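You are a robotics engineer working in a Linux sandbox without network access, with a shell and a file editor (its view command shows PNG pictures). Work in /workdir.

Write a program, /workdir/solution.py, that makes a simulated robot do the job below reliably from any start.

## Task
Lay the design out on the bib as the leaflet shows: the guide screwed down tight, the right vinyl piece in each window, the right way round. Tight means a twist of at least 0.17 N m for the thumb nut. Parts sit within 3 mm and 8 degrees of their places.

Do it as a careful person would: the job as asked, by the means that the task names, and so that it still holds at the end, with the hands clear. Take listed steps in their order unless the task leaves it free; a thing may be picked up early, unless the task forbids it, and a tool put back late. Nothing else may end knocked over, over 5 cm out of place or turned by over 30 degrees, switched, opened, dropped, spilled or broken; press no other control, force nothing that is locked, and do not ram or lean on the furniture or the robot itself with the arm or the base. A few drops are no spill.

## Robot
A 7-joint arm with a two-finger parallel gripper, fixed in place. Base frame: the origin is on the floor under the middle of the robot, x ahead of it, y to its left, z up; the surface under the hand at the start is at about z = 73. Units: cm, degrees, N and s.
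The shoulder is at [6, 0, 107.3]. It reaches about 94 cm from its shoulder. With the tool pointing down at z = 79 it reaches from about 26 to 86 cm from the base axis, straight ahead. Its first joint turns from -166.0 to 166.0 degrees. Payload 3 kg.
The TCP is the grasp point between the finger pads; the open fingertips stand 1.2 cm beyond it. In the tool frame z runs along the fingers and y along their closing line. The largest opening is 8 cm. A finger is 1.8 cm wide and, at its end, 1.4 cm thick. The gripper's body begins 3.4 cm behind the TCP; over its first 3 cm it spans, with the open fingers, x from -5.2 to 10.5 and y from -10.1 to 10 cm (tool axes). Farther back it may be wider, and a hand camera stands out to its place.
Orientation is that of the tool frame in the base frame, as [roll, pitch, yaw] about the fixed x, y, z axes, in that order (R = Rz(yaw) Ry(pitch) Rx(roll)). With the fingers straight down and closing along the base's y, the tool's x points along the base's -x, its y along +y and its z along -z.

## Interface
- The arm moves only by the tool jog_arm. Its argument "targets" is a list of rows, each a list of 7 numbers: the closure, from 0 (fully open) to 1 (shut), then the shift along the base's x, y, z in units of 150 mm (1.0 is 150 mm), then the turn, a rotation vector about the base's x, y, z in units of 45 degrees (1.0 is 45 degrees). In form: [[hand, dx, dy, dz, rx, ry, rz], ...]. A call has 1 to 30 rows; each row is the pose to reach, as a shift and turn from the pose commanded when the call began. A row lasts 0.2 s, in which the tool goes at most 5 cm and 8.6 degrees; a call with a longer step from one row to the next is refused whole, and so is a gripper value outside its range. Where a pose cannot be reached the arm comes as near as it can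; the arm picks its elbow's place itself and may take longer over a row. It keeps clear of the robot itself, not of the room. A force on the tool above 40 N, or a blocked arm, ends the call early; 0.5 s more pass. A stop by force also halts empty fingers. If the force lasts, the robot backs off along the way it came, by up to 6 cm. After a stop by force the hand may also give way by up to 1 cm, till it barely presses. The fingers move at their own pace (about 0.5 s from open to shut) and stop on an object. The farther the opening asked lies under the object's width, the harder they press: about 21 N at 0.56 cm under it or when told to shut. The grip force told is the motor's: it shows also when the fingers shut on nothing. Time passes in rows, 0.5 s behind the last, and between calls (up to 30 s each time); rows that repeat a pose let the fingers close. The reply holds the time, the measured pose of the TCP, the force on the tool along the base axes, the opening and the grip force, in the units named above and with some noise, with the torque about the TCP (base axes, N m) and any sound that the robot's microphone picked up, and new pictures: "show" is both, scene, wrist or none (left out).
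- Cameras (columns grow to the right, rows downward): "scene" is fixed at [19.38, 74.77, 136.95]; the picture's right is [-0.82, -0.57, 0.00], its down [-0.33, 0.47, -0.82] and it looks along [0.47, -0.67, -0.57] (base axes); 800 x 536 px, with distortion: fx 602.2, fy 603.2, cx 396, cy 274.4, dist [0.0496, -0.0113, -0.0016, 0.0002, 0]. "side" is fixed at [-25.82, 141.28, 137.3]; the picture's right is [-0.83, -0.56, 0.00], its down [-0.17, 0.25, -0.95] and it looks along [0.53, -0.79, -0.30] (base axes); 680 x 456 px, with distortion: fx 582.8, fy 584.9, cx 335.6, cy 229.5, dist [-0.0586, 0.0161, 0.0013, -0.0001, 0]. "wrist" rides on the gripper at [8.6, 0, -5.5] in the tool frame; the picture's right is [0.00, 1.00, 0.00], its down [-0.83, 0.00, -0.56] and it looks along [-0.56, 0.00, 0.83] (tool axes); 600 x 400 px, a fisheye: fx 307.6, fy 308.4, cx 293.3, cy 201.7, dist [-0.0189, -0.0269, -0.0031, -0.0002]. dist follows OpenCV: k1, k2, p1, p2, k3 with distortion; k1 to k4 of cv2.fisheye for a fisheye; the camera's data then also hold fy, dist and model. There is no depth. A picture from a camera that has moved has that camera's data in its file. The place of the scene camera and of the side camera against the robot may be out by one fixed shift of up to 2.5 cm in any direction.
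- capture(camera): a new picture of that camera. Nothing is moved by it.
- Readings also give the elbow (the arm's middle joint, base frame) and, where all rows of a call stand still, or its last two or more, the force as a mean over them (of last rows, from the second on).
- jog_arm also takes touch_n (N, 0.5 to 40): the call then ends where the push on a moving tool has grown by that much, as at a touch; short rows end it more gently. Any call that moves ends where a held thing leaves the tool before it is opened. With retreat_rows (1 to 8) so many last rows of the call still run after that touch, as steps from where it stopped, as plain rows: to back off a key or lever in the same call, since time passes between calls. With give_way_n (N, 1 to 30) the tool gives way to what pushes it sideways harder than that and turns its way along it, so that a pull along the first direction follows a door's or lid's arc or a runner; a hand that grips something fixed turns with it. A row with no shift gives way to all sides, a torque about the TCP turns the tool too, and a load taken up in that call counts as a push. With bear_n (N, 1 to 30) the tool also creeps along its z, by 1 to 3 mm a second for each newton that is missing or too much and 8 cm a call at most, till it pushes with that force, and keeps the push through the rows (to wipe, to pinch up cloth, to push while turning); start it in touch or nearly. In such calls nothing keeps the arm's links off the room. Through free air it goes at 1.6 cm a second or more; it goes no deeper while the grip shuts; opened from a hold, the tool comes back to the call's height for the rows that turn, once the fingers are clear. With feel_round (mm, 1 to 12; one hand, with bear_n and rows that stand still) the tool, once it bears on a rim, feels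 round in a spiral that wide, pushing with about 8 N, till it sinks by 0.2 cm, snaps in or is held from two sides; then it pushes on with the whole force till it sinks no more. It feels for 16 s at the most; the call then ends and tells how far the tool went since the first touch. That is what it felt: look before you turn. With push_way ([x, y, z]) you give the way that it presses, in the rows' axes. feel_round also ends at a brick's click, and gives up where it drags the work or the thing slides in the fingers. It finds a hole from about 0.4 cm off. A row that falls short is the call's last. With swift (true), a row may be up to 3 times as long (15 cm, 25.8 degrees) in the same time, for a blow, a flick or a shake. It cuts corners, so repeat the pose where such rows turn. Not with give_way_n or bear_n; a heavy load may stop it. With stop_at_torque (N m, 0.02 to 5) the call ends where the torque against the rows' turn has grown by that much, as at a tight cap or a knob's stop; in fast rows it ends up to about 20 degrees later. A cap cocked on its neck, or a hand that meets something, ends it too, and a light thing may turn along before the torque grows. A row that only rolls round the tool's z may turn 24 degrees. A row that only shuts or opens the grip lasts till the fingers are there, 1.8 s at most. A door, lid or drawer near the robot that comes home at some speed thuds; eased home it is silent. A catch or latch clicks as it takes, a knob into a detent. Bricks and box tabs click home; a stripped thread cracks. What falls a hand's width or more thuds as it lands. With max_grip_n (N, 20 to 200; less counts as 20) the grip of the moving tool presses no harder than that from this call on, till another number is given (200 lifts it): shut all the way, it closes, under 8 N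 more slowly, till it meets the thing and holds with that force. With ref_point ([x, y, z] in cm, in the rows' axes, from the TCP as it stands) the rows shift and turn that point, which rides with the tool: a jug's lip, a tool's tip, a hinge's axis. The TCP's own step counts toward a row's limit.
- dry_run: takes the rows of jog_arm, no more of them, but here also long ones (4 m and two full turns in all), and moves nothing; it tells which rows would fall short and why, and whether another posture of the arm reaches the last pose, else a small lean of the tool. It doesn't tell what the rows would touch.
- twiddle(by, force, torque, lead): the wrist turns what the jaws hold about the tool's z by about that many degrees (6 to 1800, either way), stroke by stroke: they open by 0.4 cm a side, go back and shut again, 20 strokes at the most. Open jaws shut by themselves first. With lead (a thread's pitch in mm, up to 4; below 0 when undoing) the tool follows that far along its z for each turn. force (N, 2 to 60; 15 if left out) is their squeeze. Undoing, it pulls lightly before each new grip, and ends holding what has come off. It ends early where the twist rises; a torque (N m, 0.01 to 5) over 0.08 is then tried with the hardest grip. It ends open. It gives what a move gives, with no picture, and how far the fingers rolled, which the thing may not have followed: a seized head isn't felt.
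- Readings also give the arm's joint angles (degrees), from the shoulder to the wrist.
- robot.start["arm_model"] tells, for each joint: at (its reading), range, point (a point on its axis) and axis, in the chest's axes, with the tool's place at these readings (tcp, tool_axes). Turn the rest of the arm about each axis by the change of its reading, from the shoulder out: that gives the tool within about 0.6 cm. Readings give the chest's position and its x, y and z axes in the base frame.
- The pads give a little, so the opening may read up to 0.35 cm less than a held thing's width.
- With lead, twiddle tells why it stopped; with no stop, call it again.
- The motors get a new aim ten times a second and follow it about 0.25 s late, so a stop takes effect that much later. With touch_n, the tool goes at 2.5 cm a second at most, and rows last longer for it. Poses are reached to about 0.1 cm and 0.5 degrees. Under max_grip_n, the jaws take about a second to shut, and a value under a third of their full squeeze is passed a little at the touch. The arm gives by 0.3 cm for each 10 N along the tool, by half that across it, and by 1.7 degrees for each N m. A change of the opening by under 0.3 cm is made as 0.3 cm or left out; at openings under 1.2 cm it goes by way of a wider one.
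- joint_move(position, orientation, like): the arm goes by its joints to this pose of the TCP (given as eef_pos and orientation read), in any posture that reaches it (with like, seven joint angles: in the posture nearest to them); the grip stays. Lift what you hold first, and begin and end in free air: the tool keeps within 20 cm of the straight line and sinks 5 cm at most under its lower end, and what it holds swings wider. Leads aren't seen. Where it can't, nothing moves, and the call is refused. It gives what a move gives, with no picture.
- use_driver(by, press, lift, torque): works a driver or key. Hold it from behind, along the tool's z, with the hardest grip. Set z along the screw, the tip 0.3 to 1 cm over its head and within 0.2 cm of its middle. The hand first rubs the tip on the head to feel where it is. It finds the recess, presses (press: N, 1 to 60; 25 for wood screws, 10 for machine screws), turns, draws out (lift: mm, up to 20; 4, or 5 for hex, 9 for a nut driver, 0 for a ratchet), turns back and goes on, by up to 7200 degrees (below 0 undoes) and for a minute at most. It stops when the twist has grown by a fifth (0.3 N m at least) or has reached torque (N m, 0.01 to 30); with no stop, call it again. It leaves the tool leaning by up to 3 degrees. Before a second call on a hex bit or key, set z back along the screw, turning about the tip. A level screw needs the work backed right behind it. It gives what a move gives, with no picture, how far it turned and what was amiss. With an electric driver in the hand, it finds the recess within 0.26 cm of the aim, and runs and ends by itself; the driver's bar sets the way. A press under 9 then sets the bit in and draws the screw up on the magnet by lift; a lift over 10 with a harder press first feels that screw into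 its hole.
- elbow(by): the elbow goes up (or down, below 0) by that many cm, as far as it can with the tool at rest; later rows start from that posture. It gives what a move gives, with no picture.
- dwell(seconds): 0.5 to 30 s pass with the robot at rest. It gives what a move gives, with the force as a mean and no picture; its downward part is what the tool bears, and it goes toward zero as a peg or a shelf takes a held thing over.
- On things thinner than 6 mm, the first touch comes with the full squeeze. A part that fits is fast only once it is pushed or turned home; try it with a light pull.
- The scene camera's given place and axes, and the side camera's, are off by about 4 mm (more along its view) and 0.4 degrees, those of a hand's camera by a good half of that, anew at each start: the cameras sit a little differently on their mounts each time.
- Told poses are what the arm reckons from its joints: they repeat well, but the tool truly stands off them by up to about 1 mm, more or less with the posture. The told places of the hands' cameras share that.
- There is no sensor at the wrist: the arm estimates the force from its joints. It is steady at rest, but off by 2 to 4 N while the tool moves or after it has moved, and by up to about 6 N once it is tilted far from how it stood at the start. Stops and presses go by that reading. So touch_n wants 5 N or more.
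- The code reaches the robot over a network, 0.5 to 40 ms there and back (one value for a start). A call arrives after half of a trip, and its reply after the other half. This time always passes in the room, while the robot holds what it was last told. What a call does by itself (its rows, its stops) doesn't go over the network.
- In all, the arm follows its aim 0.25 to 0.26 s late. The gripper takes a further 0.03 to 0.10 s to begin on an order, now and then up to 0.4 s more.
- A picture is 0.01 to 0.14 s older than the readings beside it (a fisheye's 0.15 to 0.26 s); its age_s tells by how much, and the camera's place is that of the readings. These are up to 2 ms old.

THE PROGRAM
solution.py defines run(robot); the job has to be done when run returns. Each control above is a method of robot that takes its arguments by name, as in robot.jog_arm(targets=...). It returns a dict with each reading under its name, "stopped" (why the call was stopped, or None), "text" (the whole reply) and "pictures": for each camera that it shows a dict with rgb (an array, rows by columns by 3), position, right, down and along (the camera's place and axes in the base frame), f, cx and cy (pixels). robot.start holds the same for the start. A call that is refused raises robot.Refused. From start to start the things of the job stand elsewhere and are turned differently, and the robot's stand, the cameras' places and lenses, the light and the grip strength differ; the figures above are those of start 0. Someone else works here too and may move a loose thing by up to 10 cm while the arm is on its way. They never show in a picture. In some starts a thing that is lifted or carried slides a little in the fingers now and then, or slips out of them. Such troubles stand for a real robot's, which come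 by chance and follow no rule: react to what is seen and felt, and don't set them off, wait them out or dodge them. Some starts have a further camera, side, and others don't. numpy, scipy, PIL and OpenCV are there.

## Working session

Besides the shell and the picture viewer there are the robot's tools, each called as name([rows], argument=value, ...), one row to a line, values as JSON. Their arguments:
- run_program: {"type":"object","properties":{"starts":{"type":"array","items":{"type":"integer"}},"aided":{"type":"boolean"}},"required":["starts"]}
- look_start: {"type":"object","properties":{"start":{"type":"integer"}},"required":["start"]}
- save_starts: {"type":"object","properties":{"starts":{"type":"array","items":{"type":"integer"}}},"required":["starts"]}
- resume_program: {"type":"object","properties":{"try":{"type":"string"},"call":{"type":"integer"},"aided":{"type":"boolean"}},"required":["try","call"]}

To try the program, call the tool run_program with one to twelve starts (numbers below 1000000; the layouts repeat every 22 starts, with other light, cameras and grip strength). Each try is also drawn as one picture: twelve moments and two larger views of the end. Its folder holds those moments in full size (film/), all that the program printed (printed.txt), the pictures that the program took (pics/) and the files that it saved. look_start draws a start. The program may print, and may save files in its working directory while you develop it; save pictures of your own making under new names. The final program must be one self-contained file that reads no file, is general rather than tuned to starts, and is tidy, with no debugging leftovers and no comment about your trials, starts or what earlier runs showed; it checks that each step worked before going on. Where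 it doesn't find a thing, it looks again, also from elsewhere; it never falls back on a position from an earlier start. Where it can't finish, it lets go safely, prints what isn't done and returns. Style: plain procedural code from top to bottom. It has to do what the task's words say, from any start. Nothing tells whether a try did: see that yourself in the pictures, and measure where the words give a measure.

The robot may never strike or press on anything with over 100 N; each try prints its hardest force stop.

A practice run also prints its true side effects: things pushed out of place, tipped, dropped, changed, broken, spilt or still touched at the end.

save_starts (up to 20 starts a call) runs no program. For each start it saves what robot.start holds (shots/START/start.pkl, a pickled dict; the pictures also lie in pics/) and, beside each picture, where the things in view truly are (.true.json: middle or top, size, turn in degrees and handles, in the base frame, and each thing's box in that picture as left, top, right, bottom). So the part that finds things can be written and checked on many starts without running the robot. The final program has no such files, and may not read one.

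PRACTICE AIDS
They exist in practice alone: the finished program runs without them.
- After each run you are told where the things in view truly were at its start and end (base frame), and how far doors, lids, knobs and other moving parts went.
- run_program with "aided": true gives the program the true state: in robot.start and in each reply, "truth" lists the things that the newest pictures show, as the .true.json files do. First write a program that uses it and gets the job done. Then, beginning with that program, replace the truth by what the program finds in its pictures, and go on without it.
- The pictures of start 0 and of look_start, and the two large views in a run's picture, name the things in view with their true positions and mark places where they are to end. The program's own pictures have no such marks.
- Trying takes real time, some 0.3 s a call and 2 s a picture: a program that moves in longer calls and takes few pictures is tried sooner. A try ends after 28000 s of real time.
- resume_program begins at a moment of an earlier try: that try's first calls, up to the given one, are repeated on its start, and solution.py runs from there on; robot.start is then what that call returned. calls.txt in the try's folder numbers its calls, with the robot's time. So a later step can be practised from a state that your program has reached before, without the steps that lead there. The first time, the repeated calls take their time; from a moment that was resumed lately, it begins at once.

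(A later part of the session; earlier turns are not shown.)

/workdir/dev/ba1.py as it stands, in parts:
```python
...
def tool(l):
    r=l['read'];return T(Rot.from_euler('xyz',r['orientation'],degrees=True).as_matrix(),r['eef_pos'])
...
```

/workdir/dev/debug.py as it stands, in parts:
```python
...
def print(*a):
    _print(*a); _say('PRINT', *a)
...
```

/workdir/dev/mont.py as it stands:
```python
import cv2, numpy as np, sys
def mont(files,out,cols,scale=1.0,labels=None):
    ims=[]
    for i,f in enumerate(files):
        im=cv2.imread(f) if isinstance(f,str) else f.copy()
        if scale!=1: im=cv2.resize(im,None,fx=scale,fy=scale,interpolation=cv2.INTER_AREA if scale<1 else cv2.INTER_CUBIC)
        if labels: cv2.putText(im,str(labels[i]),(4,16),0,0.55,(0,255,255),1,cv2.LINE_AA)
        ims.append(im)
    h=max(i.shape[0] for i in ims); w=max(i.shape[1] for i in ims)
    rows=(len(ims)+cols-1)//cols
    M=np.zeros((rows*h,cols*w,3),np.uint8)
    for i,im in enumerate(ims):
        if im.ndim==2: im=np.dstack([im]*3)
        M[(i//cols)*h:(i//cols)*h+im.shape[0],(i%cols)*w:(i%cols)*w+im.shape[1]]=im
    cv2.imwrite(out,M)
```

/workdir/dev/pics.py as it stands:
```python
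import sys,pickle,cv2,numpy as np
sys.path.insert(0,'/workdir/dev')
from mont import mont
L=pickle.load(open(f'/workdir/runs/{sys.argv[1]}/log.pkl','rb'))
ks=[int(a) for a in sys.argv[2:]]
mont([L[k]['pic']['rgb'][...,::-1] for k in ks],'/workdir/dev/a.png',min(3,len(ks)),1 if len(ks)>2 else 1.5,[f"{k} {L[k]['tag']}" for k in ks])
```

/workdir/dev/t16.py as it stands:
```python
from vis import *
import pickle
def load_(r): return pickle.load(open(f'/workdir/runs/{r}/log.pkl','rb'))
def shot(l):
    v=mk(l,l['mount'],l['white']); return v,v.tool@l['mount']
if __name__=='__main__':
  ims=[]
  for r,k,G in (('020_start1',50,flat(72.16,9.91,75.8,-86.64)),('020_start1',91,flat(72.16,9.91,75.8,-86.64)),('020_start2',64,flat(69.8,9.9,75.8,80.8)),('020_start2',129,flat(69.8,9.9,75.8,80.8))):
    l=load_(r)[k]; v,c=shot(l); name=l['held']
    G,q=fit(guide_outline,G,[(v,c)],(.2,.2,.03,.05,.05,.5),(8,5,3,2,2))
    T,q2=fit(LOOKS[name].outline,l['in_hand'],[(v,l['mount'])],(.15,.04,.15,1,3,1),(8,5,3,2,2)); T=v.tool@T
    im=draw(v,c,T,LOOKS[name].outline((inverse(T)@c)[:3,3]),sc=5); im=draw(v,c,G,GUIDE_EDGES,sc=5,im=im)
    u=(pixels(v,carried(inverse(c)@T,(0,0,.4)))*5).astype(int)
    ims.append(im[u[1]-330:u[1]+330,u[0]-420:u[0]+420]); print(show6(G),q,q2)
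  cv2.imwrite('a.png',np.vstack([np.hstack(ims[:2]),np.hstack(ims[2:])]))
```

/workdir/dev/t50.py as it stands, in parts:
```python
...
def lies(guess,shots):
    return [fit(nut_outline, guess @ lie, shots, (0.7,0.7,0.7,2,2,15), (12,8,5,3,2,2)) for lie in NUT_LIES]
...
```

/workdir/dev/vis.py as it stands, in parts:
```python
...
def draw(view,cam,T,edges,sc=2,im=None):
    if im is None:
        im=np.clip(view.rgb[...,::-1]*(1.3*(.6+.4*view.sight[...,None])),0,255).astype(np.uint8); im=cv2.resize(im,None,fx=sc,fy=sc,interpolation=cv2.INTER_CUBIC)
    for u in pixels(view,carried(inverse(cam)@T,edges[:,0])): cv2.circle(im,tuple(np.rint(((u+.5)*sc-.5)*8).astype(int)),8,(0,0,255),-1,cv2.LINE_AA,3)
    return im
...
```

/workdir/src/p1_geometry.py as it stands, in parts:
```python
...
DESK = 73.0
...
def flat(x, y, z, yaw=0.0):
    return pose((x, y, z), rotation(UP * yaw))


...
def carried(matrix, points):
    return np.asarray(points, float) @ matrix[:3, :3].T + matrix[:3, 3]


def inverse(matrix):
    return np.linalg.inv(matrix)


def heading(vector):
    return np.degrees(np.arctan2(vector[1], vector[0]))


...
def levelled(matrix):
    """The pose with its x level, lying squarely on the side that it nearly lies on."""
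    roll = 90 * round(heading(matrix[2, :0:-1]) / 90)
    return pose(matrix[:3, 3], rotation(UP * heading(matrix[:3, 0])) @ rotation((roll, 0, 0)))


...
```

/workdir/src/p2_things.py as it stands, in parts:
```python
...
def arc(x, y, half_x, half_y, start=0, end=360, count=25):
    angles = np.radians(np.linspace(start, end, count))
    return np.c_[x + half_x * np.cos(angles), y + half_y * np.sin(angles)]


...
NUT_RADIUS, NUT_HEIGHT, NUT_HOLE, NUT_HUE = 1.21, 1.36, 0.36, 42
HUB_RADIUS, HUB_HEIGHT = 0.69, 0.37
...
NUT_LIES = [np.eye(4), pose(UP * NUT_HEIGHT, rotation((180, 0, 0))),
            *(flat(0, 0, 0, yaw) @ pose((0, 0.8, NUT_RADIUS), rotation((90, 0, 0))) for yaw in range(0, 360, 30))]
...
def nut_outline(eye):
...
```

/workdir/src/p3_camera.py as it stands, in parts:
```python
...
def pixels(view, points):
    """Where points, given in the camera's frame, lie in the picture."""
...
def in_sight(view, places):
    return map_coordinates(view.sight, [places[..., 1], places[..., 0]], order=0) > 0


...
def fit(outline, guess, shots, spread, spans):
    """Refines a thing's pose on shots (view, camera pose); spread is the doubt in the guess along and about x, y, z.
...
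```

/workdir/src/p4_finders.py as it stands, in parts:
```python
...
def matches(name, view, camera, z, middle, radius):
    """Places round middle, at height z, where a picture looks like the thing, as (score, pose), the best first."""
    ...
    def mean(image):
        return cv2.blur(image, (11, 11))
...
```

resume_program(try="runs/043_start2201", call=122, aided=true)

```text
start 2201: the program ran to its end; ended at 495 s after 139 calls; force stops 0; side effects: none; picture: runs/048_start2201/film.png
truly, at the start (base frame, cm): pressing jig middle [70.9, 9.8, 75.0], turned -87.0 degrees; vinyl letter middle [42.1, -11.8, 74.0], turned -77.0 degrees; vinyl letter middle [49.7, -10.4, 74.0], turned -177.0 degrees; vinyl heart motif middle [67.4, -13.6, 74.5], turned 103.0 degrees; vinyl letter middle [75.7, -13.4, 74.5], turned 13.0 degrees; vinyl letter middle [75.2, -33.1, 74.5], turned -45.0 degrees; vinyl diamond motif middle [83.2, -29.7, 74.5], turned -148.0 degrees; vinyl letter middle [72.0, -21.5, 74.5], turned 155.0 degrees; vinyl flower motif middle [78.2, -19.9, 74.5], turned 47.0 degrees; placement guide middle [69.7, 46.4, 75.0], turned 178.0 degrees; thumb nut middle [61.0, 32.8, 74.2], turned 138.0 degrees; thumb nut middle [74.2, 33.9, 74.2], turned 88.0 degrees; guide tray middle [69.6, 43.3, 73.6], turned -92.0 degrees
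truly, at the end (base frame, cm): 
[[ 0.08 -0.95 -0.31 76.26]
 [ 1.    0.07  0.02 33.78]
 [ 0.   -0.31  0.95 75.54]
 [ 0.    0.    0.    1.  ]]
[inf, inf, np.float64(0.7554124431059412), np.float64(0.7578555290524603), np.float64(0.7610506073472881), np.float64(0.7650316505697871), np.float64(0.7698411902490769), np.float64(0.7755311318243712), np.float64(0.7821637402603204), np.float64(0.7898128047109751), np.float64(0.7985649847393367), np.float64(0.808521328773113), np.float64(0.8198456727848037), np.float64(0.8327087791914118), np.float64(0.8471266406664009), np.float64(0.8632622514430153), np.float64(0.8812976110638983), np.float64(0.9014330563299976)]
[40.   3.8 73. ] []
[40.   3.8 73. ] []
```

```bash
cd /workdir && sed -n '/^#17/,$p' runs/048_start2201/trace.txt | awk '/check_hold 1/{n++; if(n<=2)print; next}{n=0; print}' | cut -c1-190 | head -60; python dev/pics.py 048_start2201 19 20 23 24 25 26 27 31 33
```

```text
#17 call 63 _run>pick_up>find>look_at [  74.58   33.32   83.87  180.    -10.   -154.  ] w 8.0 q3 -3.5
     fit nut_o wrong 1 q 0.77 [75.34 33.93 74.46 94.27 -0.   87.15] d [-0.14  0.04 -0.05] [0.33 4.25 3.15]
     fit nut_o measure 1 q 0.80 [75.36 33.94 74.42 95.04 -0.   87.16] d [ 0.02  0.01 -0.05] [0.04 0.78 0.02]
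#18 call 67 _run>pick_up [ 76.16  33.88  81.15 180.     0.   177.2 ] w 3.34 q3 -7.3
     fit nut_o measure 1 q 0.65 [75.32 33.83 74.66 93.43  0.05 85.46] d [-0.04 -0.11  0.25] [-0.15 -1.61 -1.7 ]
     fit nut_o pick_up 2 q 0.64 [75.17 33.83 74.85 93.97 -0.   86.58] d [-0.19 -0.11  0.43] [-0.06 -1.07 -0.59]
#19 call 70 _run>pick_up [ 75.96  33.84  78.15 180.     0.   176.7 ] w 3.34 q3 -7.1
     fit nut_o measure 1 q 0.69 [75.16 33.89 74.81 90.52  0.03 84.42] d [-0.01  0.06 -0.04] [-0.3  -3.43 -2.16]
     fit nut_o pick_up 3 q 0.68 [75.21 33.86 74.79 92.79  0.   85.56] d [ 0.04  0.03 -0.06] [-0.08 -1.17 -1.01]
  creep DOWN  [ 0.07 -0.05  0.04] [0.01 0.1  0.34] [0.73, -1.02, 0.26]
#20 call 75 _run>pick_up>check_hold [ 76.08  33.79  77.02 180.    -0.1  175.9 ] w 2.38 q3 -7.0
     fit nut_o check_hold 1 q 0.33 [  0.09   0.01   1.63 179.87  -0.09  90.34] d [-0.    0.01  0.  ] [-0.01 -0.13 -0.  ]
     fit nut_o check_hold 1 q 0.51 [  0.21  -0.01   1.28 170.45   0.03  90.33] d [ 0.12 -0.01 -0.35] [-0.08 -9.55 -0.01]
PRINT [[ 0.08 -0.95 -0.31 76.26]
 [ 1.    0.07  0.02 33.78]
 [ 0.   -0.31  0.95 75.54]
 [ 0.    0.    0.    1.  ]]
  !! call 76 _run>bare_place>look_at>travel>move None [-0.05  0.05 -0.13] [0.46, -0.49, -1.72] w 2.38 [-1.  74.8]
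#21 call 78 _run>bare_place>look_at [  31.86   16.14   99.65  179.9     0.2  -148.3 ] w 2.37 q3 -7.0
#22 call 79 _run>bare_place>check_hold [  31.86   16.14   99.65  179.9     0.2  -148.3 ] w 2.37 q3 -7.0
     fit nut_o check_hold 1 q 0.40 [ -0.16  -0.01   1.5  161.29   0.03  90.34] d [ 0.02 -0.02  0.03] [-0.   -0.33 -0.  ]
     fit nut_o check_hold 1 q 0.54 [ -0.18  -0.     1.58 162.85   0.08  90.33] d [ 0.   -0.01  0.1 ] [-0.06  1.24 -0.02]
PRINT [inf, inf, np.float64(0.7554124431059412), np.float64(0.7578555290524603), np.float64(0.7610506073472881), np.float64(0.7650316505697871), np.float64(0.7698411902490769), np.float64(0.
  POSTURE elbow [23.9, -5.6, -30.8, 136.6, 19.7, 87.7, 25.0]
#23 call 83 _run>put>check_hold [ 40.78   3.17  76.72 180.   -44.7  141.2 ] w 2.37 q3 -25.7
     fit nut_o check_hold 1 q 0.56 [ -0.12  -0.     1.55 164.28   0.06  90.33] d [-0. -0. -0.] [-0.01  0.15 -0.  ]
     fit nut_o check_hold 1 q 0.56 [ -0.13  -0.     1.56 164.96   0.08  90.33] d [-0.01 -0.    0.01] [-0.03  0.83 -0.01]
  creep   [ 0.01  0.04 -0.06] [-0.08 -0.12 -0.18] [3.82, 1.74, -1.74]
#24 call 85 _run>put>check_hold [ 40.8    3.22  75.26 180.   -44.7  141.2 ] w 2.37 q3 -24.6
     fit nut_o check_hold 1 q 0.61 [ -0.12   0.01   1.55 164.26   0.04  90.34] d [-0.    0.01 -0.  ] [0.01 0.14 0.  ]
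     fit nut_o check_hold 1 q 0.57 [ -0.1    0.01   1.54 164.9   -0.01  90.35] d [ 0.02  0.01 -0.01] [0.05 0.77 0.01]
  creep   [0.   0.04 0.02] [-0.11 -0.12 -0.17] [4.17, 1.56, -2.4]
  !! call 87 _run>put>creep>creep stopped in row 5: the force on the tool changed by as much a [-0.03  0.    0.23] None w 2.37 [-29.5  75.5]
  creep DOWN STOP [-0.03  0.    0.23] [ 0.2   0.27 -0.07] None
  creep   [-0.02 -0.03 -0.03] [0. 0. 0.] [2.99, 0.87, -3.88]
  creep   [0.07 0.01 0.  ] [-0.11 -0.12 -0.07] [2.52, 1.44, -3.68]
#25 call 90 _run>put>check_hold [ 40.85   3.18  75.32 180.   -44.7  141.3 ] w 2.37 q3 -24.5
     fit nut_o check_hold 1 q 0.60 [ -0.12   0.01   1.54 164.25   0.05  90.34] d [-0.    0.01 -0.01] [0.   0.12 0.  ]
     fit nut_o check_hold 1 q 0.59 [ -0.1    0.01   1.53 164.95   0.04  90.34] d [ 0.02  0.01 -0.02] [0.   0.83 0.  ]
  creep   [-0.03  0.03  0.  ] [-0.11 -0.14 -0.08] [2.15, 1.09, -3.16]
  !! call 92 _run>put>creep>creep stopped in row 5: the force on the tool changed by as much a [ 0.1  -0.03  0.22] None w 2.37 [-29.5  75.6]
  creep DOWN STOP [ 0.1  -0.03  0.22] [ 0.2   0.25 -0.08] None
  creep   [-0.05 -0.01 -0.03] [0. 0. 0.] [2.51, 0.16, -5.48]
  creep   [0.09 0.02 0.04] [ 0.2   0.25 -0.08] [2.3, 0.02, -4.35]
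#26 call 95 _run>put>check_hold [ 40.87   3.19  75.36 180.   -45.2  141.3 ] w 2.37 q3 -24.3
     fit nut_o check_hold 1 q 0.59 [ -0.12   0.     1.55 164.22   0.05  90.33] d [-0.  0. -0.] [-0.    0.09 -0.  ]
     fit nut_o check_hold 1 q 0.58 [ -0.1    0.     1.53 164.71   0.05  90.33] d [ 0.02  0.   -0.02] [-0.01  0.59 -0.  ]
  creep   [-0.06  0.04  0.03] [-0.13 -0.16 -0.08] [1.89, 0.4, -3.41]
  !! call 97 _run>put>creep>creep stopped in row 5: the force on the tool changed by as much a [ 0.02 -0.02  0.22] None w 2.37 [-29.5  75.5]
  creep DOWN STOP [ 0.02 -0.02  0.22] [-0.13 -0.16 -0.08] None
  creep   [ 0.   -0.02 -0.03] [0. 0. 0.] [2.63, -0.01, -5.03]
  creep   [ 0.02 -0.    0.02] [ 0.18  0.23 -0.08] [3.16, -0.23, -3.93]
#27 call 100 _run>put>check_hold [ 40.8    3.17  75.34 180.   -45.2  141.3 ] w 2.37 q3 -24.1
     fit nut_o check_hold 1 q 0.60 [ -0.12   0.     1.55 164.25   0.05  90.33] d [-0.    0.   -0.01] [0.   0.12 0.  ]
     fit nut_o check_hold 1 q 0.62 [ -0.08   0.     1.52 165.16   0.04  90.34] d [ 0.04  0.   -0.03] [0.   1.03 0.  ]
  creep   [-0.03  0.02 -0.02] [-0.11 -0.14 -0.08] [2.62, -0.31, -3.82]
  !! call 102 _run>put>creep>creep None [ 0.06 -0.03  0.18] [1.24, 1.17, 1.06] w 2.37 [-29.6  75.6]
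  creep DOWN  [ 0.06 -0.03  0.18] [-0.05 -0.06 -0.08] [1.24, 1.17, 1.06]
  !! call 104 _run>put>release>creep>creep None [-0.04  0.01 -0.17] [3.05, 0.41, -4.14] w 3.17 [-30.3  76.8]
PRINT [40.   3.8 73. ] []
```

View /workdir/dev/a.png

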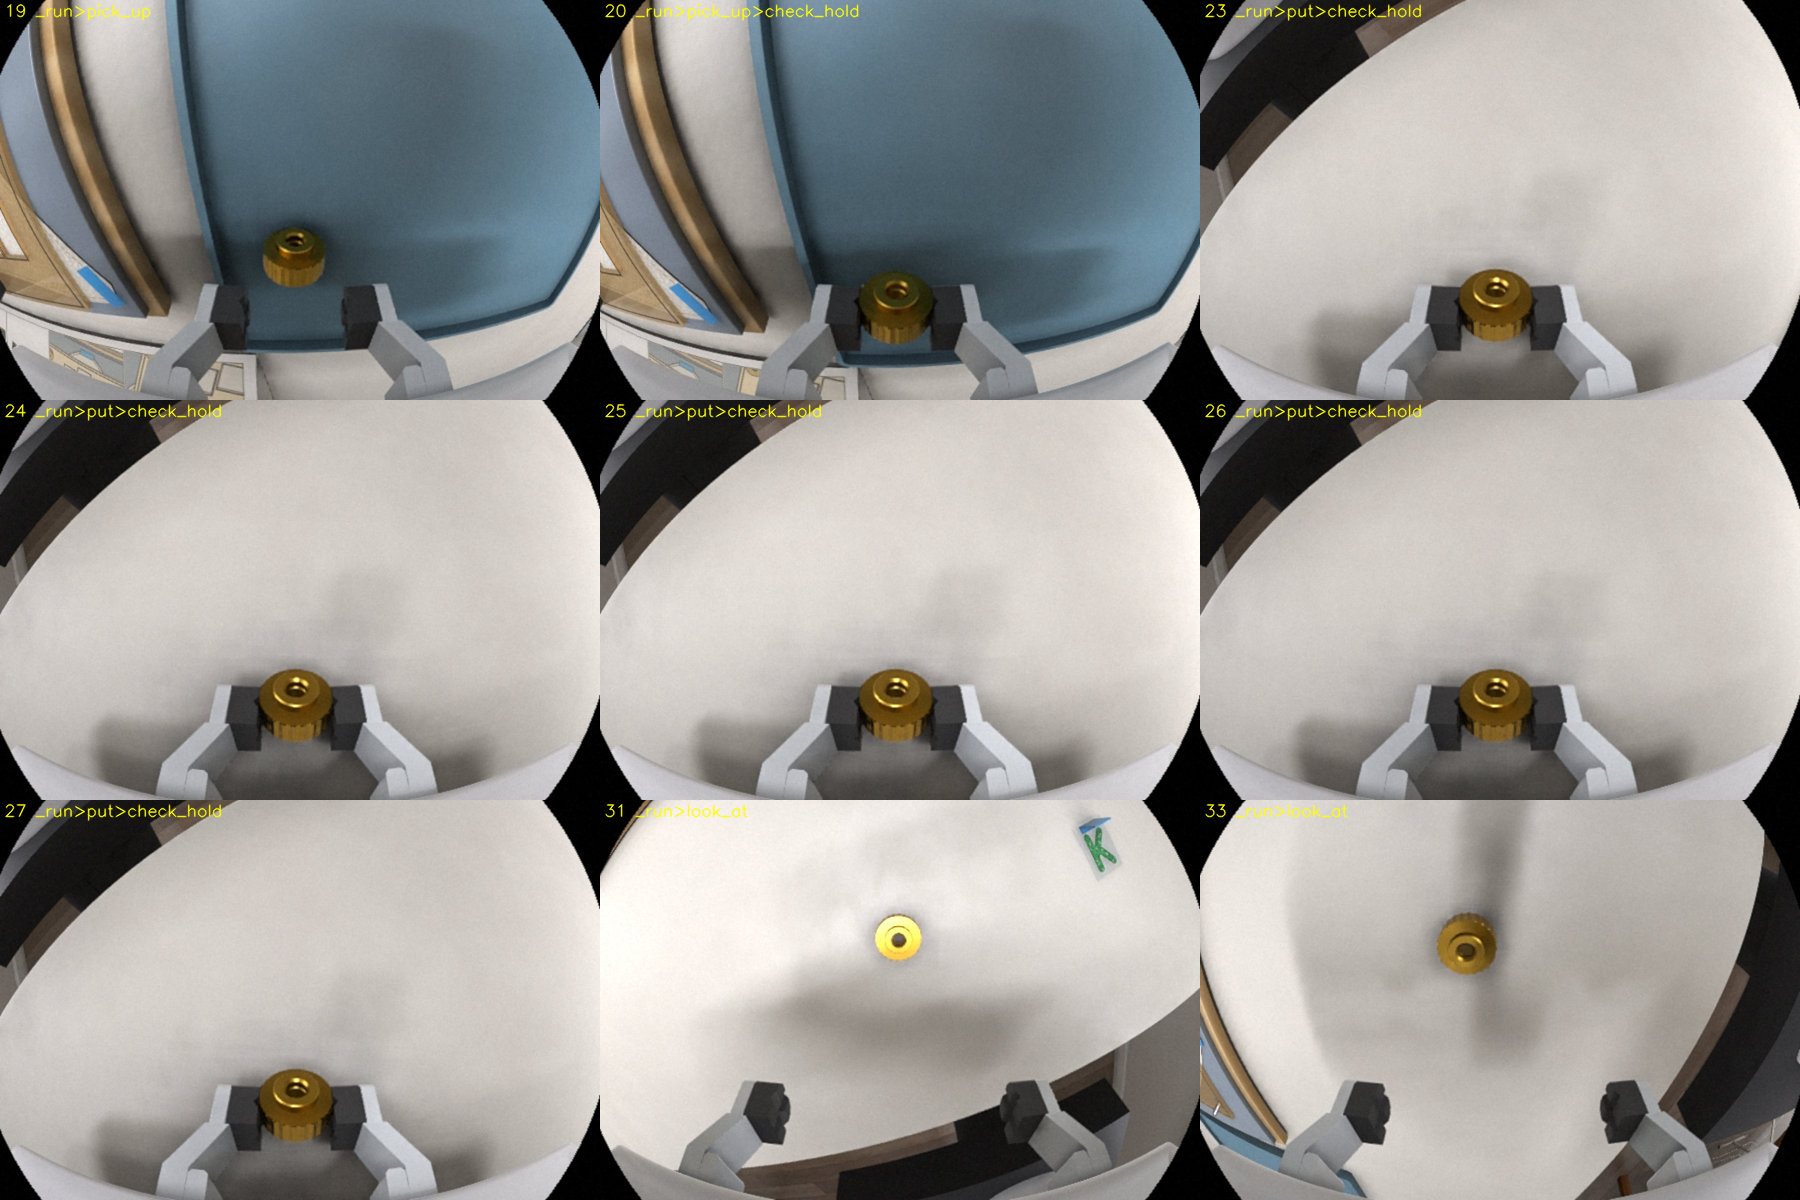

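```bash
cd /workdir && python - <<'E'
def sub(f,a,b):
    s=open(f).read(); assert s.count(a)==1,(f,a,s.count(a)); open(f,'w').write(s.replace(a,b))
sub('src/p1_geometry.py',"heading(matrix[2, :0:-1])","heading((matrix[2, 2], matrix[2, 1]))")
E
cd dev && python t50.py 048_start2201 28 39
```

```text
(no output)
```

View /workdir/dev/a.png

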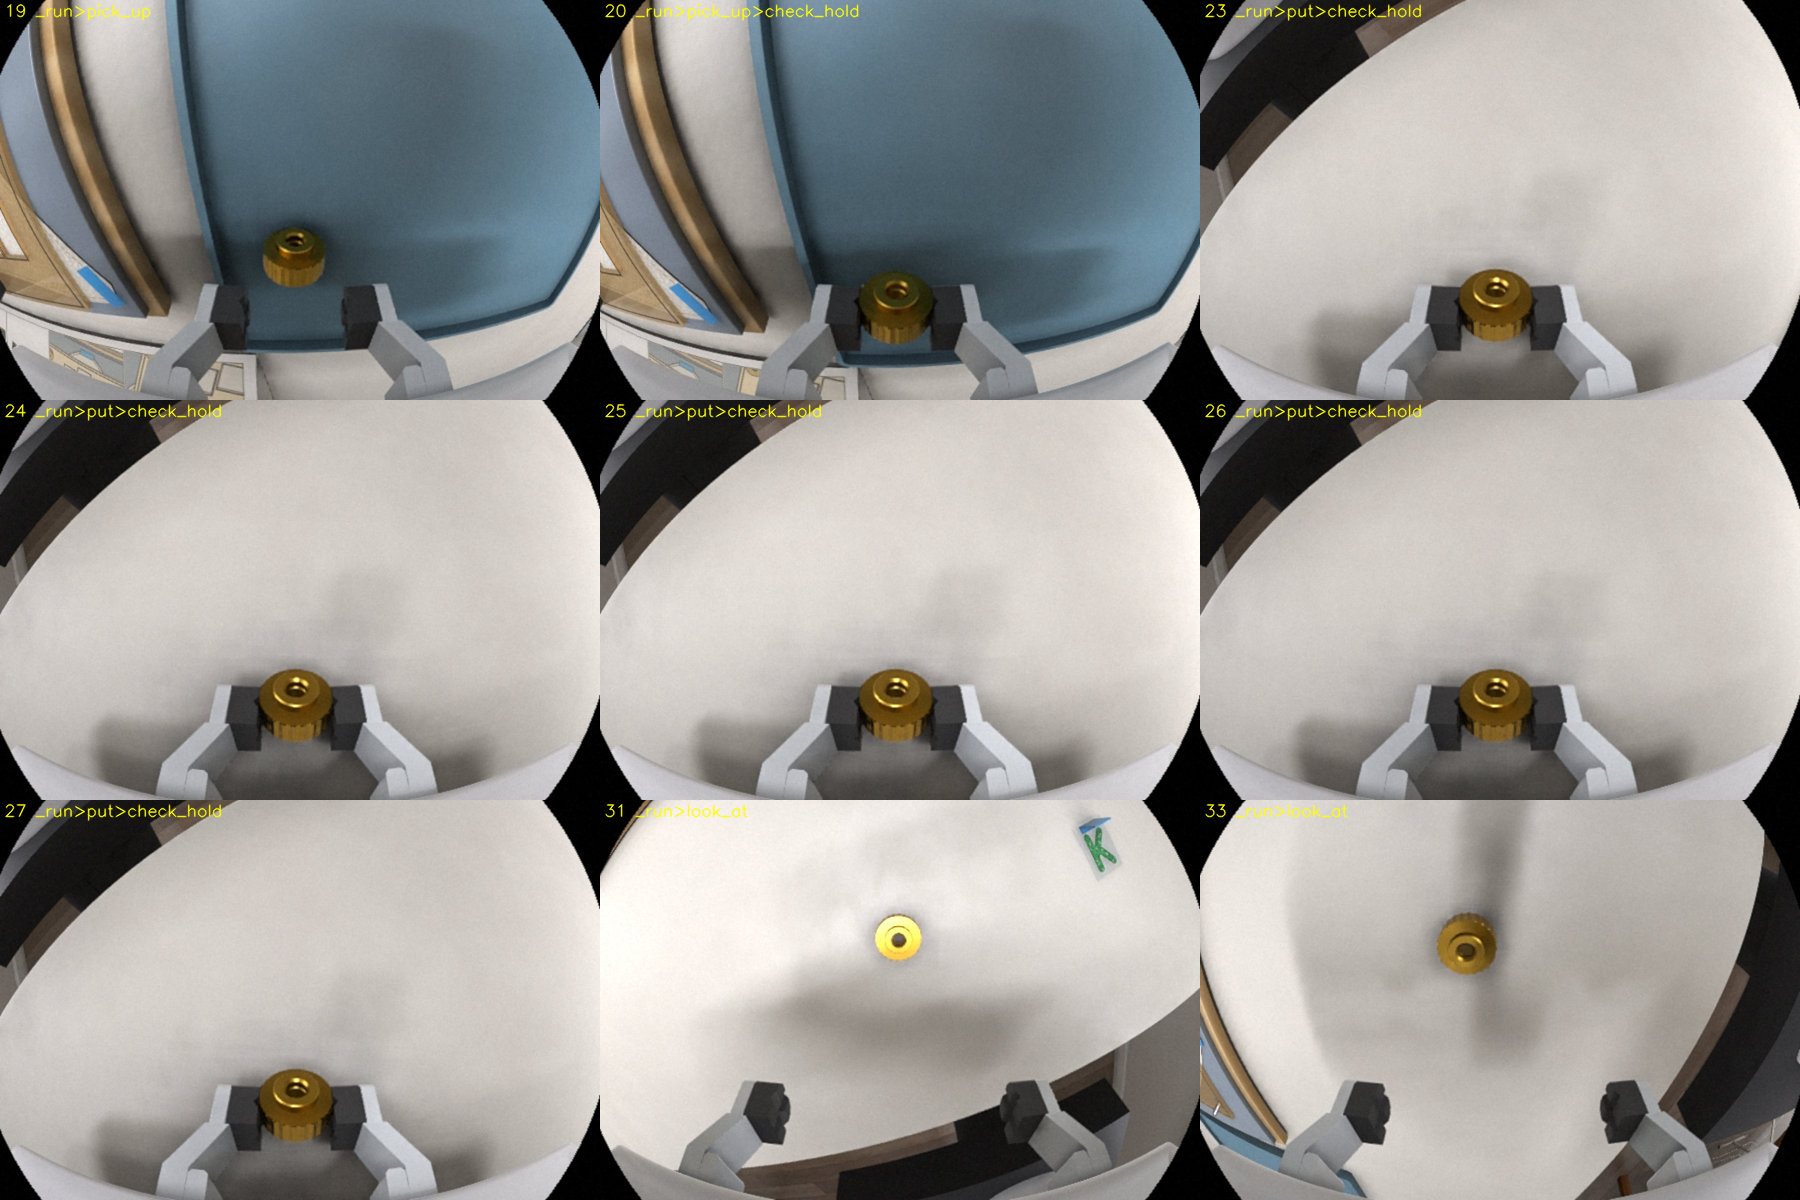

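```bash
cd /workdir/dev && cat > t52.py <<'E'
from t50 import *
from mont import mont
L=load_('048_start2201'); ims=[]
print([(t['name'],t['centre'],t['tilt']) for t in L[30]['truth'] or []])
for k in range(28,39):
    v,c=shot(L[k])
    m=matches('nut',v,c,DESK+.3,np.array([40,3.8,73]),4)
    tr=lies(m[0][1],[(v,c)]); q=np.array([x[1] for x in tr]); T=tr[1][0]
    print(k,'score %.2f'%m[0][0],q.round(2),carried(tr[0][0],(0,0,.68)).round(2),carried(T,(0,0,.68)).round(2))
    im=draw(v,c,T,nut_outline((inverse(T)@c)[:3,3]),sc=5)
    u=(pixels(v,carried(inverse(c)@T,(0,0,.7)))*5).astype(int)
    ims.append(im[max(0,u[1]-200):u[1]+200,max(0,u[0]-225):u[0]+225])
mont(ims,'/workdir/dev/a.png',4)
E
python t52.py
```

```text
[]
28 score 0.67 [0.66 0.72 0.43 0.41 0.41 0.4  0.36 0.37 0.42 0.34 0.51 0.54 0.52 0.42] [41.22  2.97 73.19] [41.17  2.97 73.62]
29 score 0.67 [0.7  0.74 0.44 0.43 0.4  0.36 0.4  0.38 0.32 0.42 0.41 0.5  0.39 0.4 ] [41.16  3.   73.25] [41.16  3.   73.57]
30 score 0.72 [0.61 0.76 0.36 0.35 0.29 0.41 0.46 0.41 0.36 0.4  0.41 0.49 0.47 0.42] [41.18  2.91 73.22] [41.16  2.91 73.58]Traceback (most recent call last):
  File "/workdir/dev/t52.py", line 8, in <module>
    tr=lies(m[0][1],[(v,c)]); q=np.array([x[1] for x in tr]); T=tr[1][0]
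            ~^^^
IndexError: list index out of range
```

View /workdir/dev/a.png

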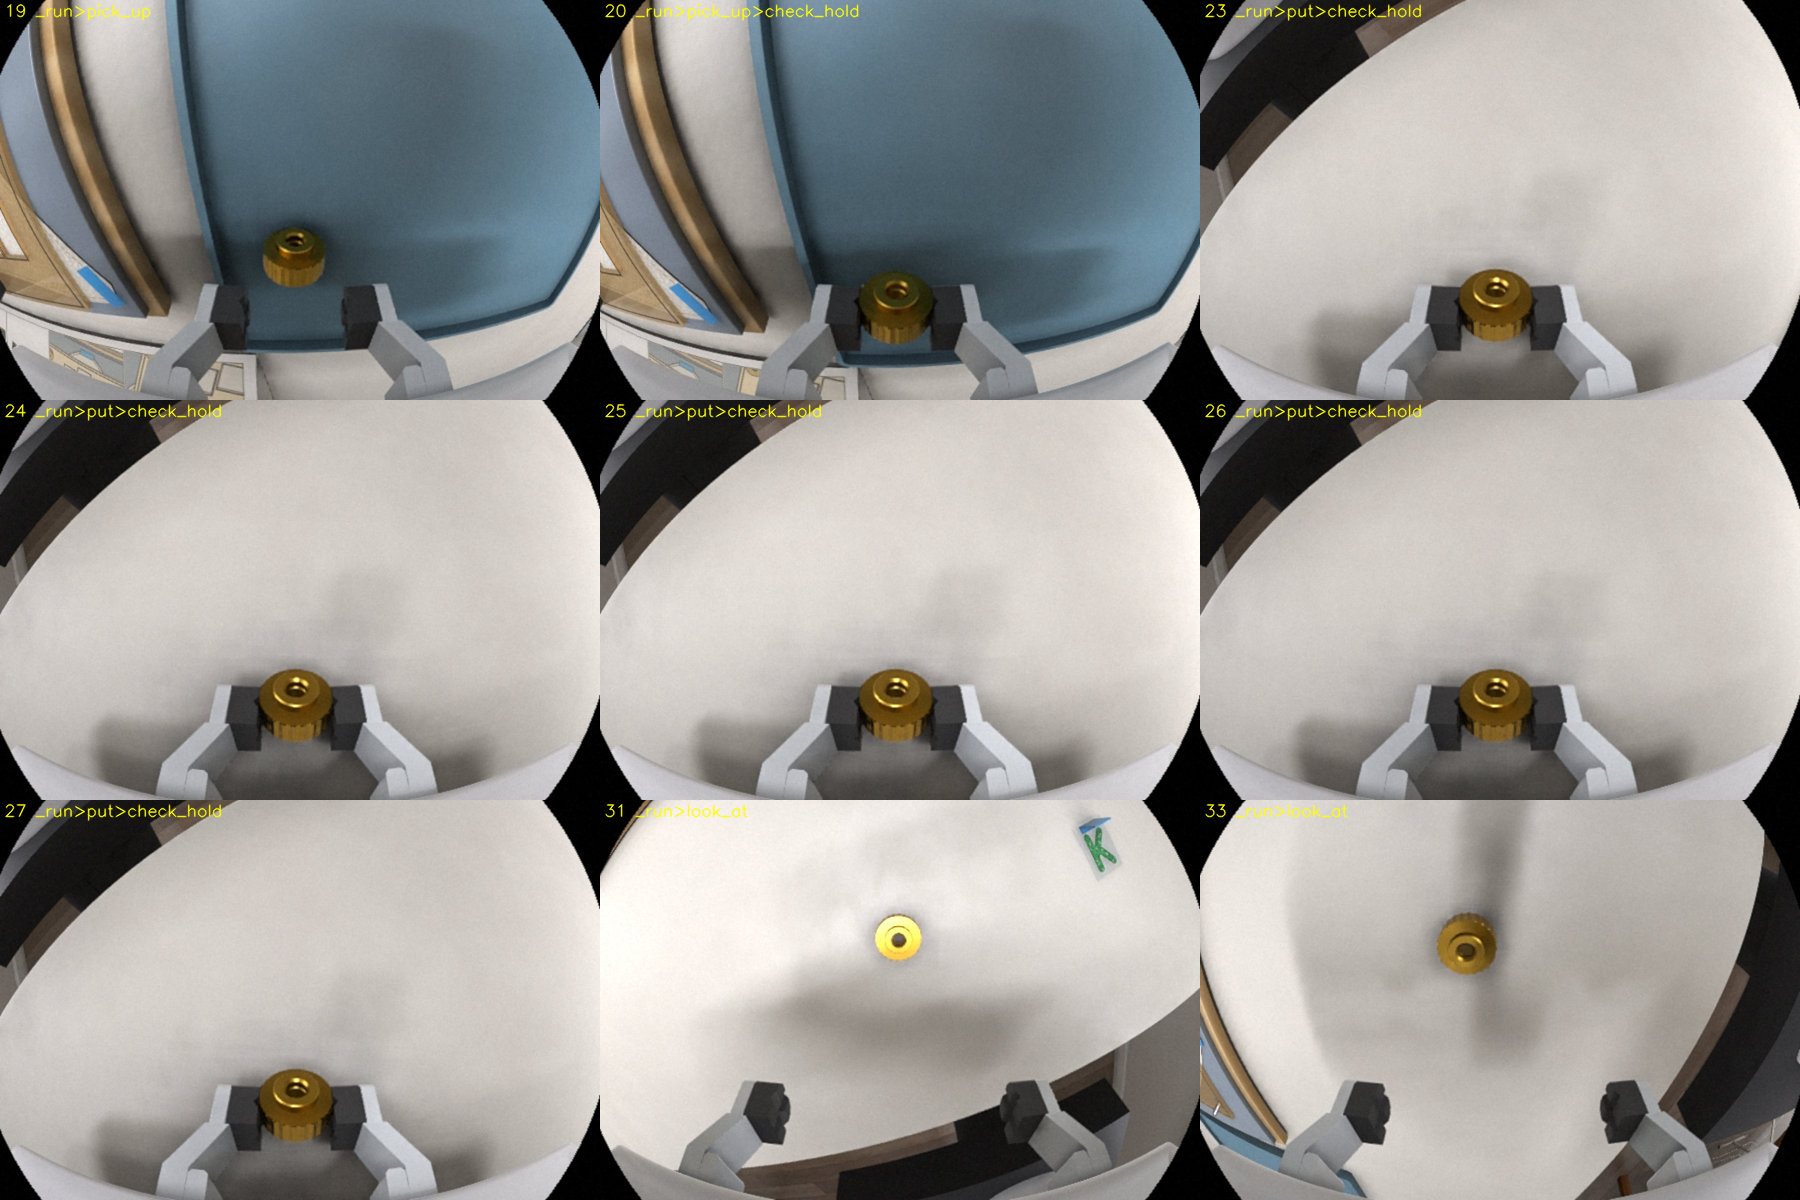

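```bash
cd /workdir/dev && sed -i 's/    tr=lies(m\[0\]\[1\],/    m=m or [(0,flat(41.2,3,73.3))]; tr=lies(m[0][1],/' t52.py && python t52.py
```

```text
[]
28 score 0.67 [0.66 0.72 0.43 0.41 0.41 0.4  0.36 0.37 0.42 0.34 0.51 0.54 0.52 0.42] [41.22  2.97 73.19] [41.17  2.97 73.62]
29 score 0.67 [0.7  0.74 0.44 0.43 0.4  0.36 0.4  0.38 0.32 0.42 0.41 0.5  0.39 0.4 ] [41.16  3.   73.25] [41.16  3.   73.57]
30 score 0.72 [0.61 0.76 0.36 0.35 0.29 0.41 0.46 0.41 0.36 0.4  0.41 0.49 0.47 0.42] [41.18  2.91 73.22] [41.16  2.91 73.58]
31 score 0.00 [0.88 0.82 0.36 0.3  0.4  0.43 0.31 0.35 0.3  0.32 0.32 0.31 0.33 0.31] [41.17  2.96 73.59] [41.17  2.96 73.95]
32 score 0.83 [0.75 0.79 0.46 0.36 0.4  0.44 0.36 0.41 0.36 0.47 0.36 0.41 0.33 0.45] [41.18  2.96 73.26] [41.2   2.95 73.59]
33 score 0.70 [0.7  0.7  0.39 0.32 0.28 0.51 0.38 0.37 0.35 0.34 0.42 0.4  0.42 0.33] [41.13  2.97 73.32] [41.12  2.95 73.7 ]
34 score 0.78 [0.69 0.8  0.46 0.37 0.3  0.36 0.3  0.29 0.41 0.38 0.36 0.4  0.39 0.4 ] [41.18  2.96 73.28] [41.17  2.97 73.64]
35 score 0.70 [0.69 0.71 0.35 0.39 0.27 0.33 0.32 0.27 0.29 0.34 0.25 0.31 0.41 0.36] [41.12  2.94 73.38] [41.12  2.92 73.76]
36 score 0.38 [0.85 0.79 0.35 0.31 0.32 0.33 0.3  0.39 0.31 0.39 0.34 0.38 0.32 0.27] [41.1   2.97 73.56] [41.11  2.97 73.93]
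37 score 0.00 [0.91 0.73 0.31 0.36 0.33 0.32 0.35 0.4  0.39 0.35 0.31 0.3  0.32 0.33] [41.05  3.02 73.95] [41.06  3.01 74.29]
38 score 0.00 [0.92 0.76 0.27 0.32 0.34 0.3  0.37 0.41 0.42 0.32 0.34 0.26 0.33 0.33] [41.04  2.99 73.94] [41.06  2.98 74.3 ]
```

View /workdir/dev/a.png

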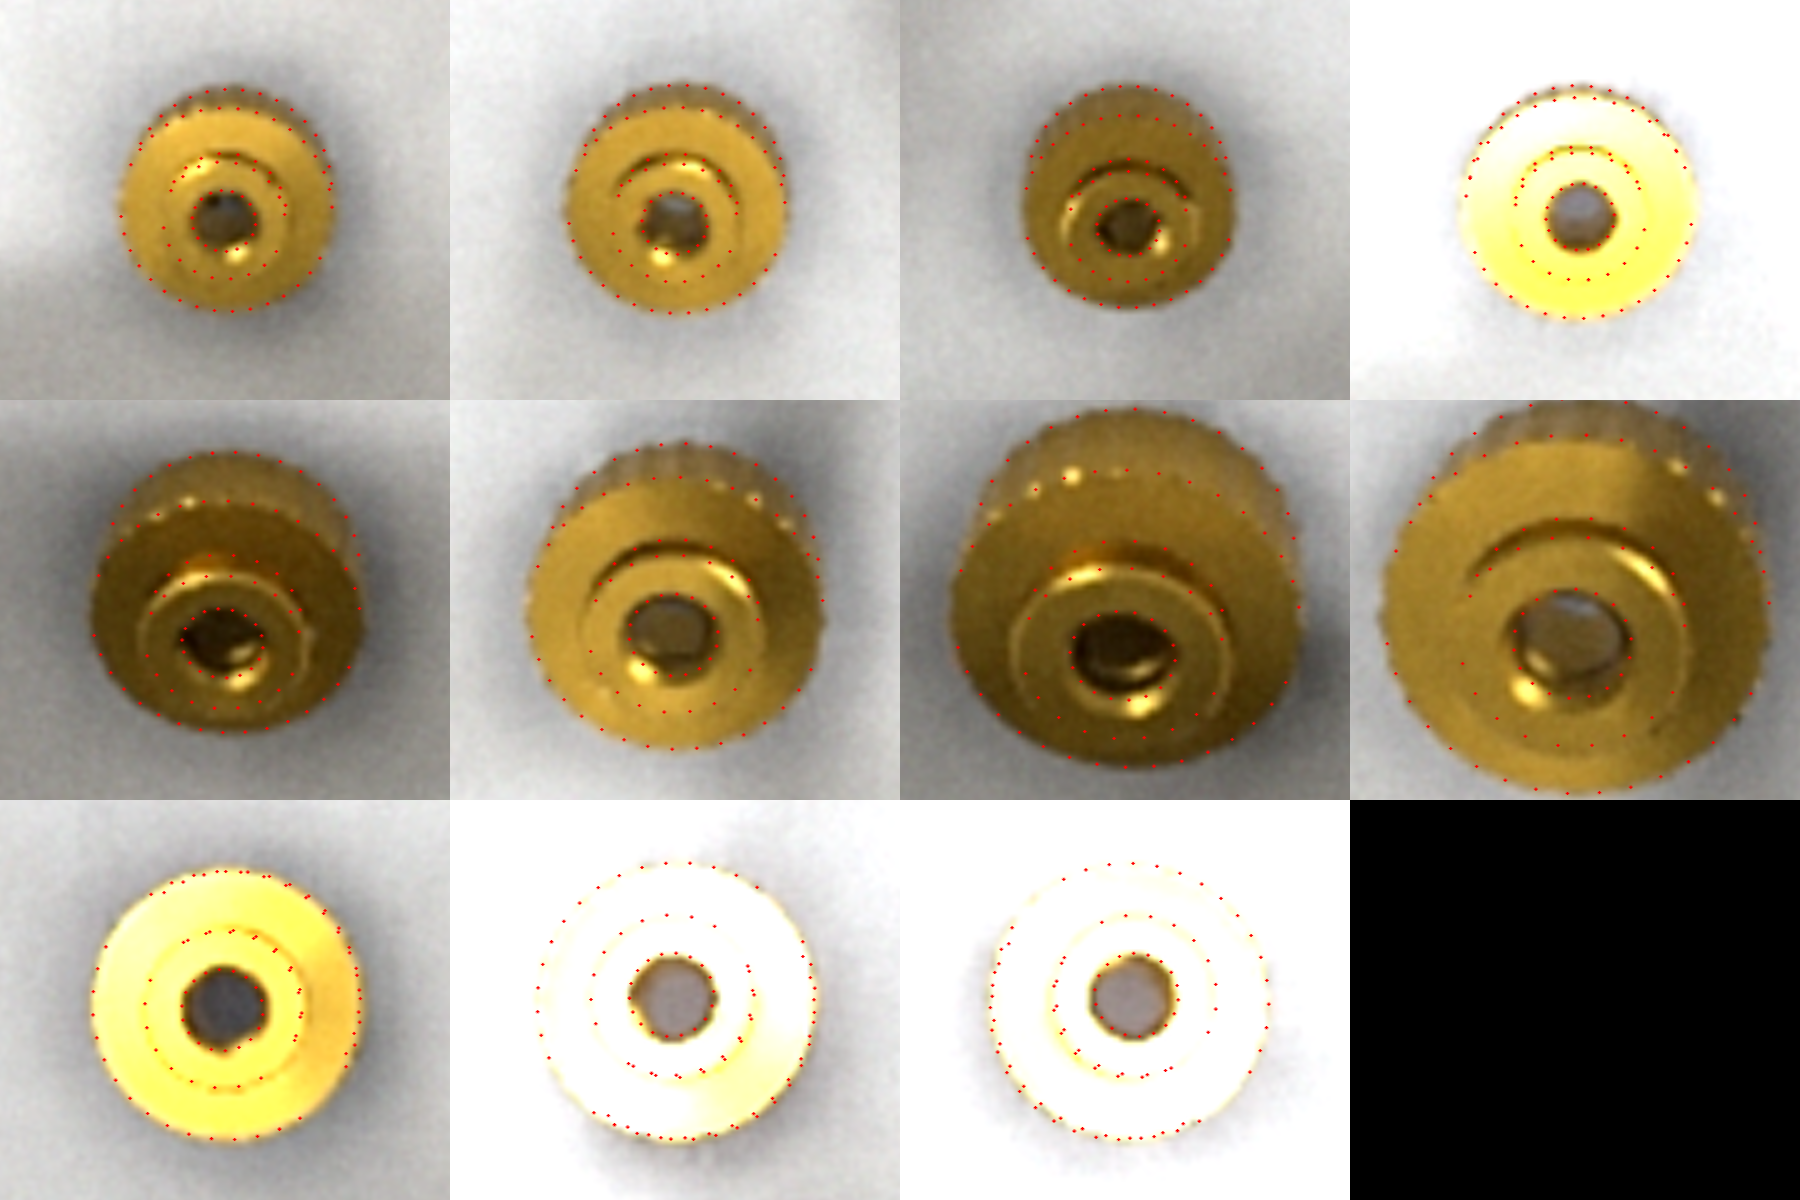

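```bash
cd /workdir/dev && cat > t53.py <<'E'
from t50 import *
def detail(shot, points):
    view, camera = shot
    places = pixels(view, carried(inverse(camera), points))
    grey = cv2.GaussianBlur(np.log(view.rgb + 10), (0, 0), SIG)
    d = np.hypot(*np.gradient(grey, axis=(0, 1))).max(2)
    return np.where(in_sight(view, places), map_coordinates(d, places.T[::-1], order=1), 0.02)
SIG=1.5
def stat(sh,T):
    eye=(inverse(T)@sh[1])[:3,3]
    z=NUT_HEIGHT if eye[2]>0.86 else HUB_HEIGHT
    out=[]
    for rs in ((.6,.7,.8,.9),(.7,.75,.8)):
        P=np.array([(x,y,z) for r in rs for x,y in arc(0,0,r,r)])
        out.append(detail(sh,carried(T,P)).mean()*1000)
    return np.r_[out, np.degrees(np.arcsin(abs(eye[2]-z)/np.linalg.norm(eye))), np.linalg.norm(eye)].round(1)
def best(sh,g):
    tr=lies(g,[sh]); q=np.array([x[1] for x in tr]); return tr[q.argmax()][0],q
if __name__=='__main__':
    print('upturned'); L=load_('048_start2201')
    for k in range(28,39):
        sh=shot(L[k]); T,q=best(sh,flat(41.2,3,73.3)); print(k,stat(sh,T),q[:2].round(2),q[2:].max().round(2))
    print('rim, hub side'); 
    for r,ks in (('048_start2201',(18,19)),('047_start2201',(18,19)),('046_start2201',(17,19,21,23,26,27,20,25,22,24))):
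        L=load_(r)
        for k in ks:
            sh=shot(L[k]); T,q=fit(nut_outline,flat(75.85,33.8,73.52,84)@NUT_LIES[2],[sh],(.3,.3,.3,2,2,5),(5,3,2,2)); print(r[:3],k,stat(sh,T),round(q,2),'hub' if (inverse(T)@sh[1])[2,3]<0 else 'plain')
    print('upright'); A=[]
    for f in sorted(glob.glob('/workdir/runs/03[34]_*/log.pkl')+glob.glob('/workdir/runs/04[14]_*/log.pkl')):
        L=load_(f.split('/')[-2])
        for k,l in enumerate(L):
            if l['tag']=='fasten>pick_up' and L[k-1]['tag'].endswith('look_at'):
                sh=shot(l); ts=[t for t in l['truth'] if 'nut' in t['name'] and np.linalg.norm(np.array(t['centre'][:2])-sh[0].tool[:2,3])<3]
                if not ts: continue
                T,q=best(sh,tp(ts[0])); A.append(np.r_[stat(sh,T),q[:2],q[2:].max()])
    A=np.array(A); print(len(A)); print(np.percentile(A,[0,10,50,90,100],axis=0))
    print(A[np.argsort(-A[:,1])[:6]])
E
python t53.py
```

```text
upturned
28 [50.7 53.1 77.8 17.2] [0.66 0.73] 0.54
29 [56.2 55.5 74.8 16.7] [0.7  0.74] 0.48
30 [77.6 85.  68.7 17.3] [0.61 0.76] 0.49
31 [52.5 59.7 64.7 17.7] [0.88 0.82] 0.43
32 [91.2 79.5 60.9 13.4] [0.75 0.79] 0.43
33 [81.6 81.8 72.  12.3] [0.7 0.7] 0.43
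34 [88.1 95.  60.9 10.3] [0.69 0.8 ] 0.51
35 [66.4 61.4 74.7  9.3] [0.69 0.71] 0.39
36 [36.2 43.2 64.8 15.1] [0.85 0.79] 0.39
37 [29.6 29.3 64.  14.7] [0.91 0.73] 0.4
38 [27.  30.5 63.8 14.7] [0.92 0.76] 0.42
rim, hub side
048 18 [105.2 112.   34.   14.1] 0.63 hub
048 19 [94.8 95.8 43.9 11.8] 0.7 hub
047 18 [105.4  91.5  48.4  13.7] 0.69 hub
047 19 [71.1 70.4 66.1 11.1] 0.73 hub
046 17 [125.7 124.6  26.3  19.5] 0.78 hub
046 19 [117.6 120.9  17.4  17.7] 0.78 hub
046 21 [107.9 110.2  23.   13.9] 0.78 hub
046 23 [92.5 89.  25.2 11.4] 0.69 hub
046 26 [90.2 95.9 11.5 10.6] 0.83 hub
046 27 [111.4 112.7  33.8  19.5] 0.71 hub
046 20 [109.7 107.4  13.6  18.2] 0.89 plain
046 25 [26.7 21.5 18.  11.2] 0.86 plain
046 22 [99.6 97.6 10.6 14.1] 0.74 plain
046 24 [69.7 65.3 10.1 11.1] 0.7 plain
upright
79
[[ 6.9    5.2   40.9   14.4    0.789  0.462  0.36 ]
 [ 9.54   7.34  44.88  14.9    0.859  0.503  0.457]
 [12.9   11.3   48.9   15.4    0.939  0.518  0.58 ]
 [16.6   16.3   49.7   15.8    0.985  0.538  0.606]
 [38.9   37.8   64.7   18.1    1.     0.558  0.646]]
[[38.9   37.8   64.7   18.1    0.789  0.53   0.417]
 [21.7   20.8   44.8   14.4    0.818  0.537  0.585]
 [19.9   19.4   49.    15.7    0.97   0.511  0.567]
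 [18.9   18.8   49.2   16.     1.     0.558  0.593]
 [18.2   17.1   49.1   15.6    0.967  0.512  0.572]
 [16.6   17.    48.8   15.1    0.955  0.535  0.582]]
```

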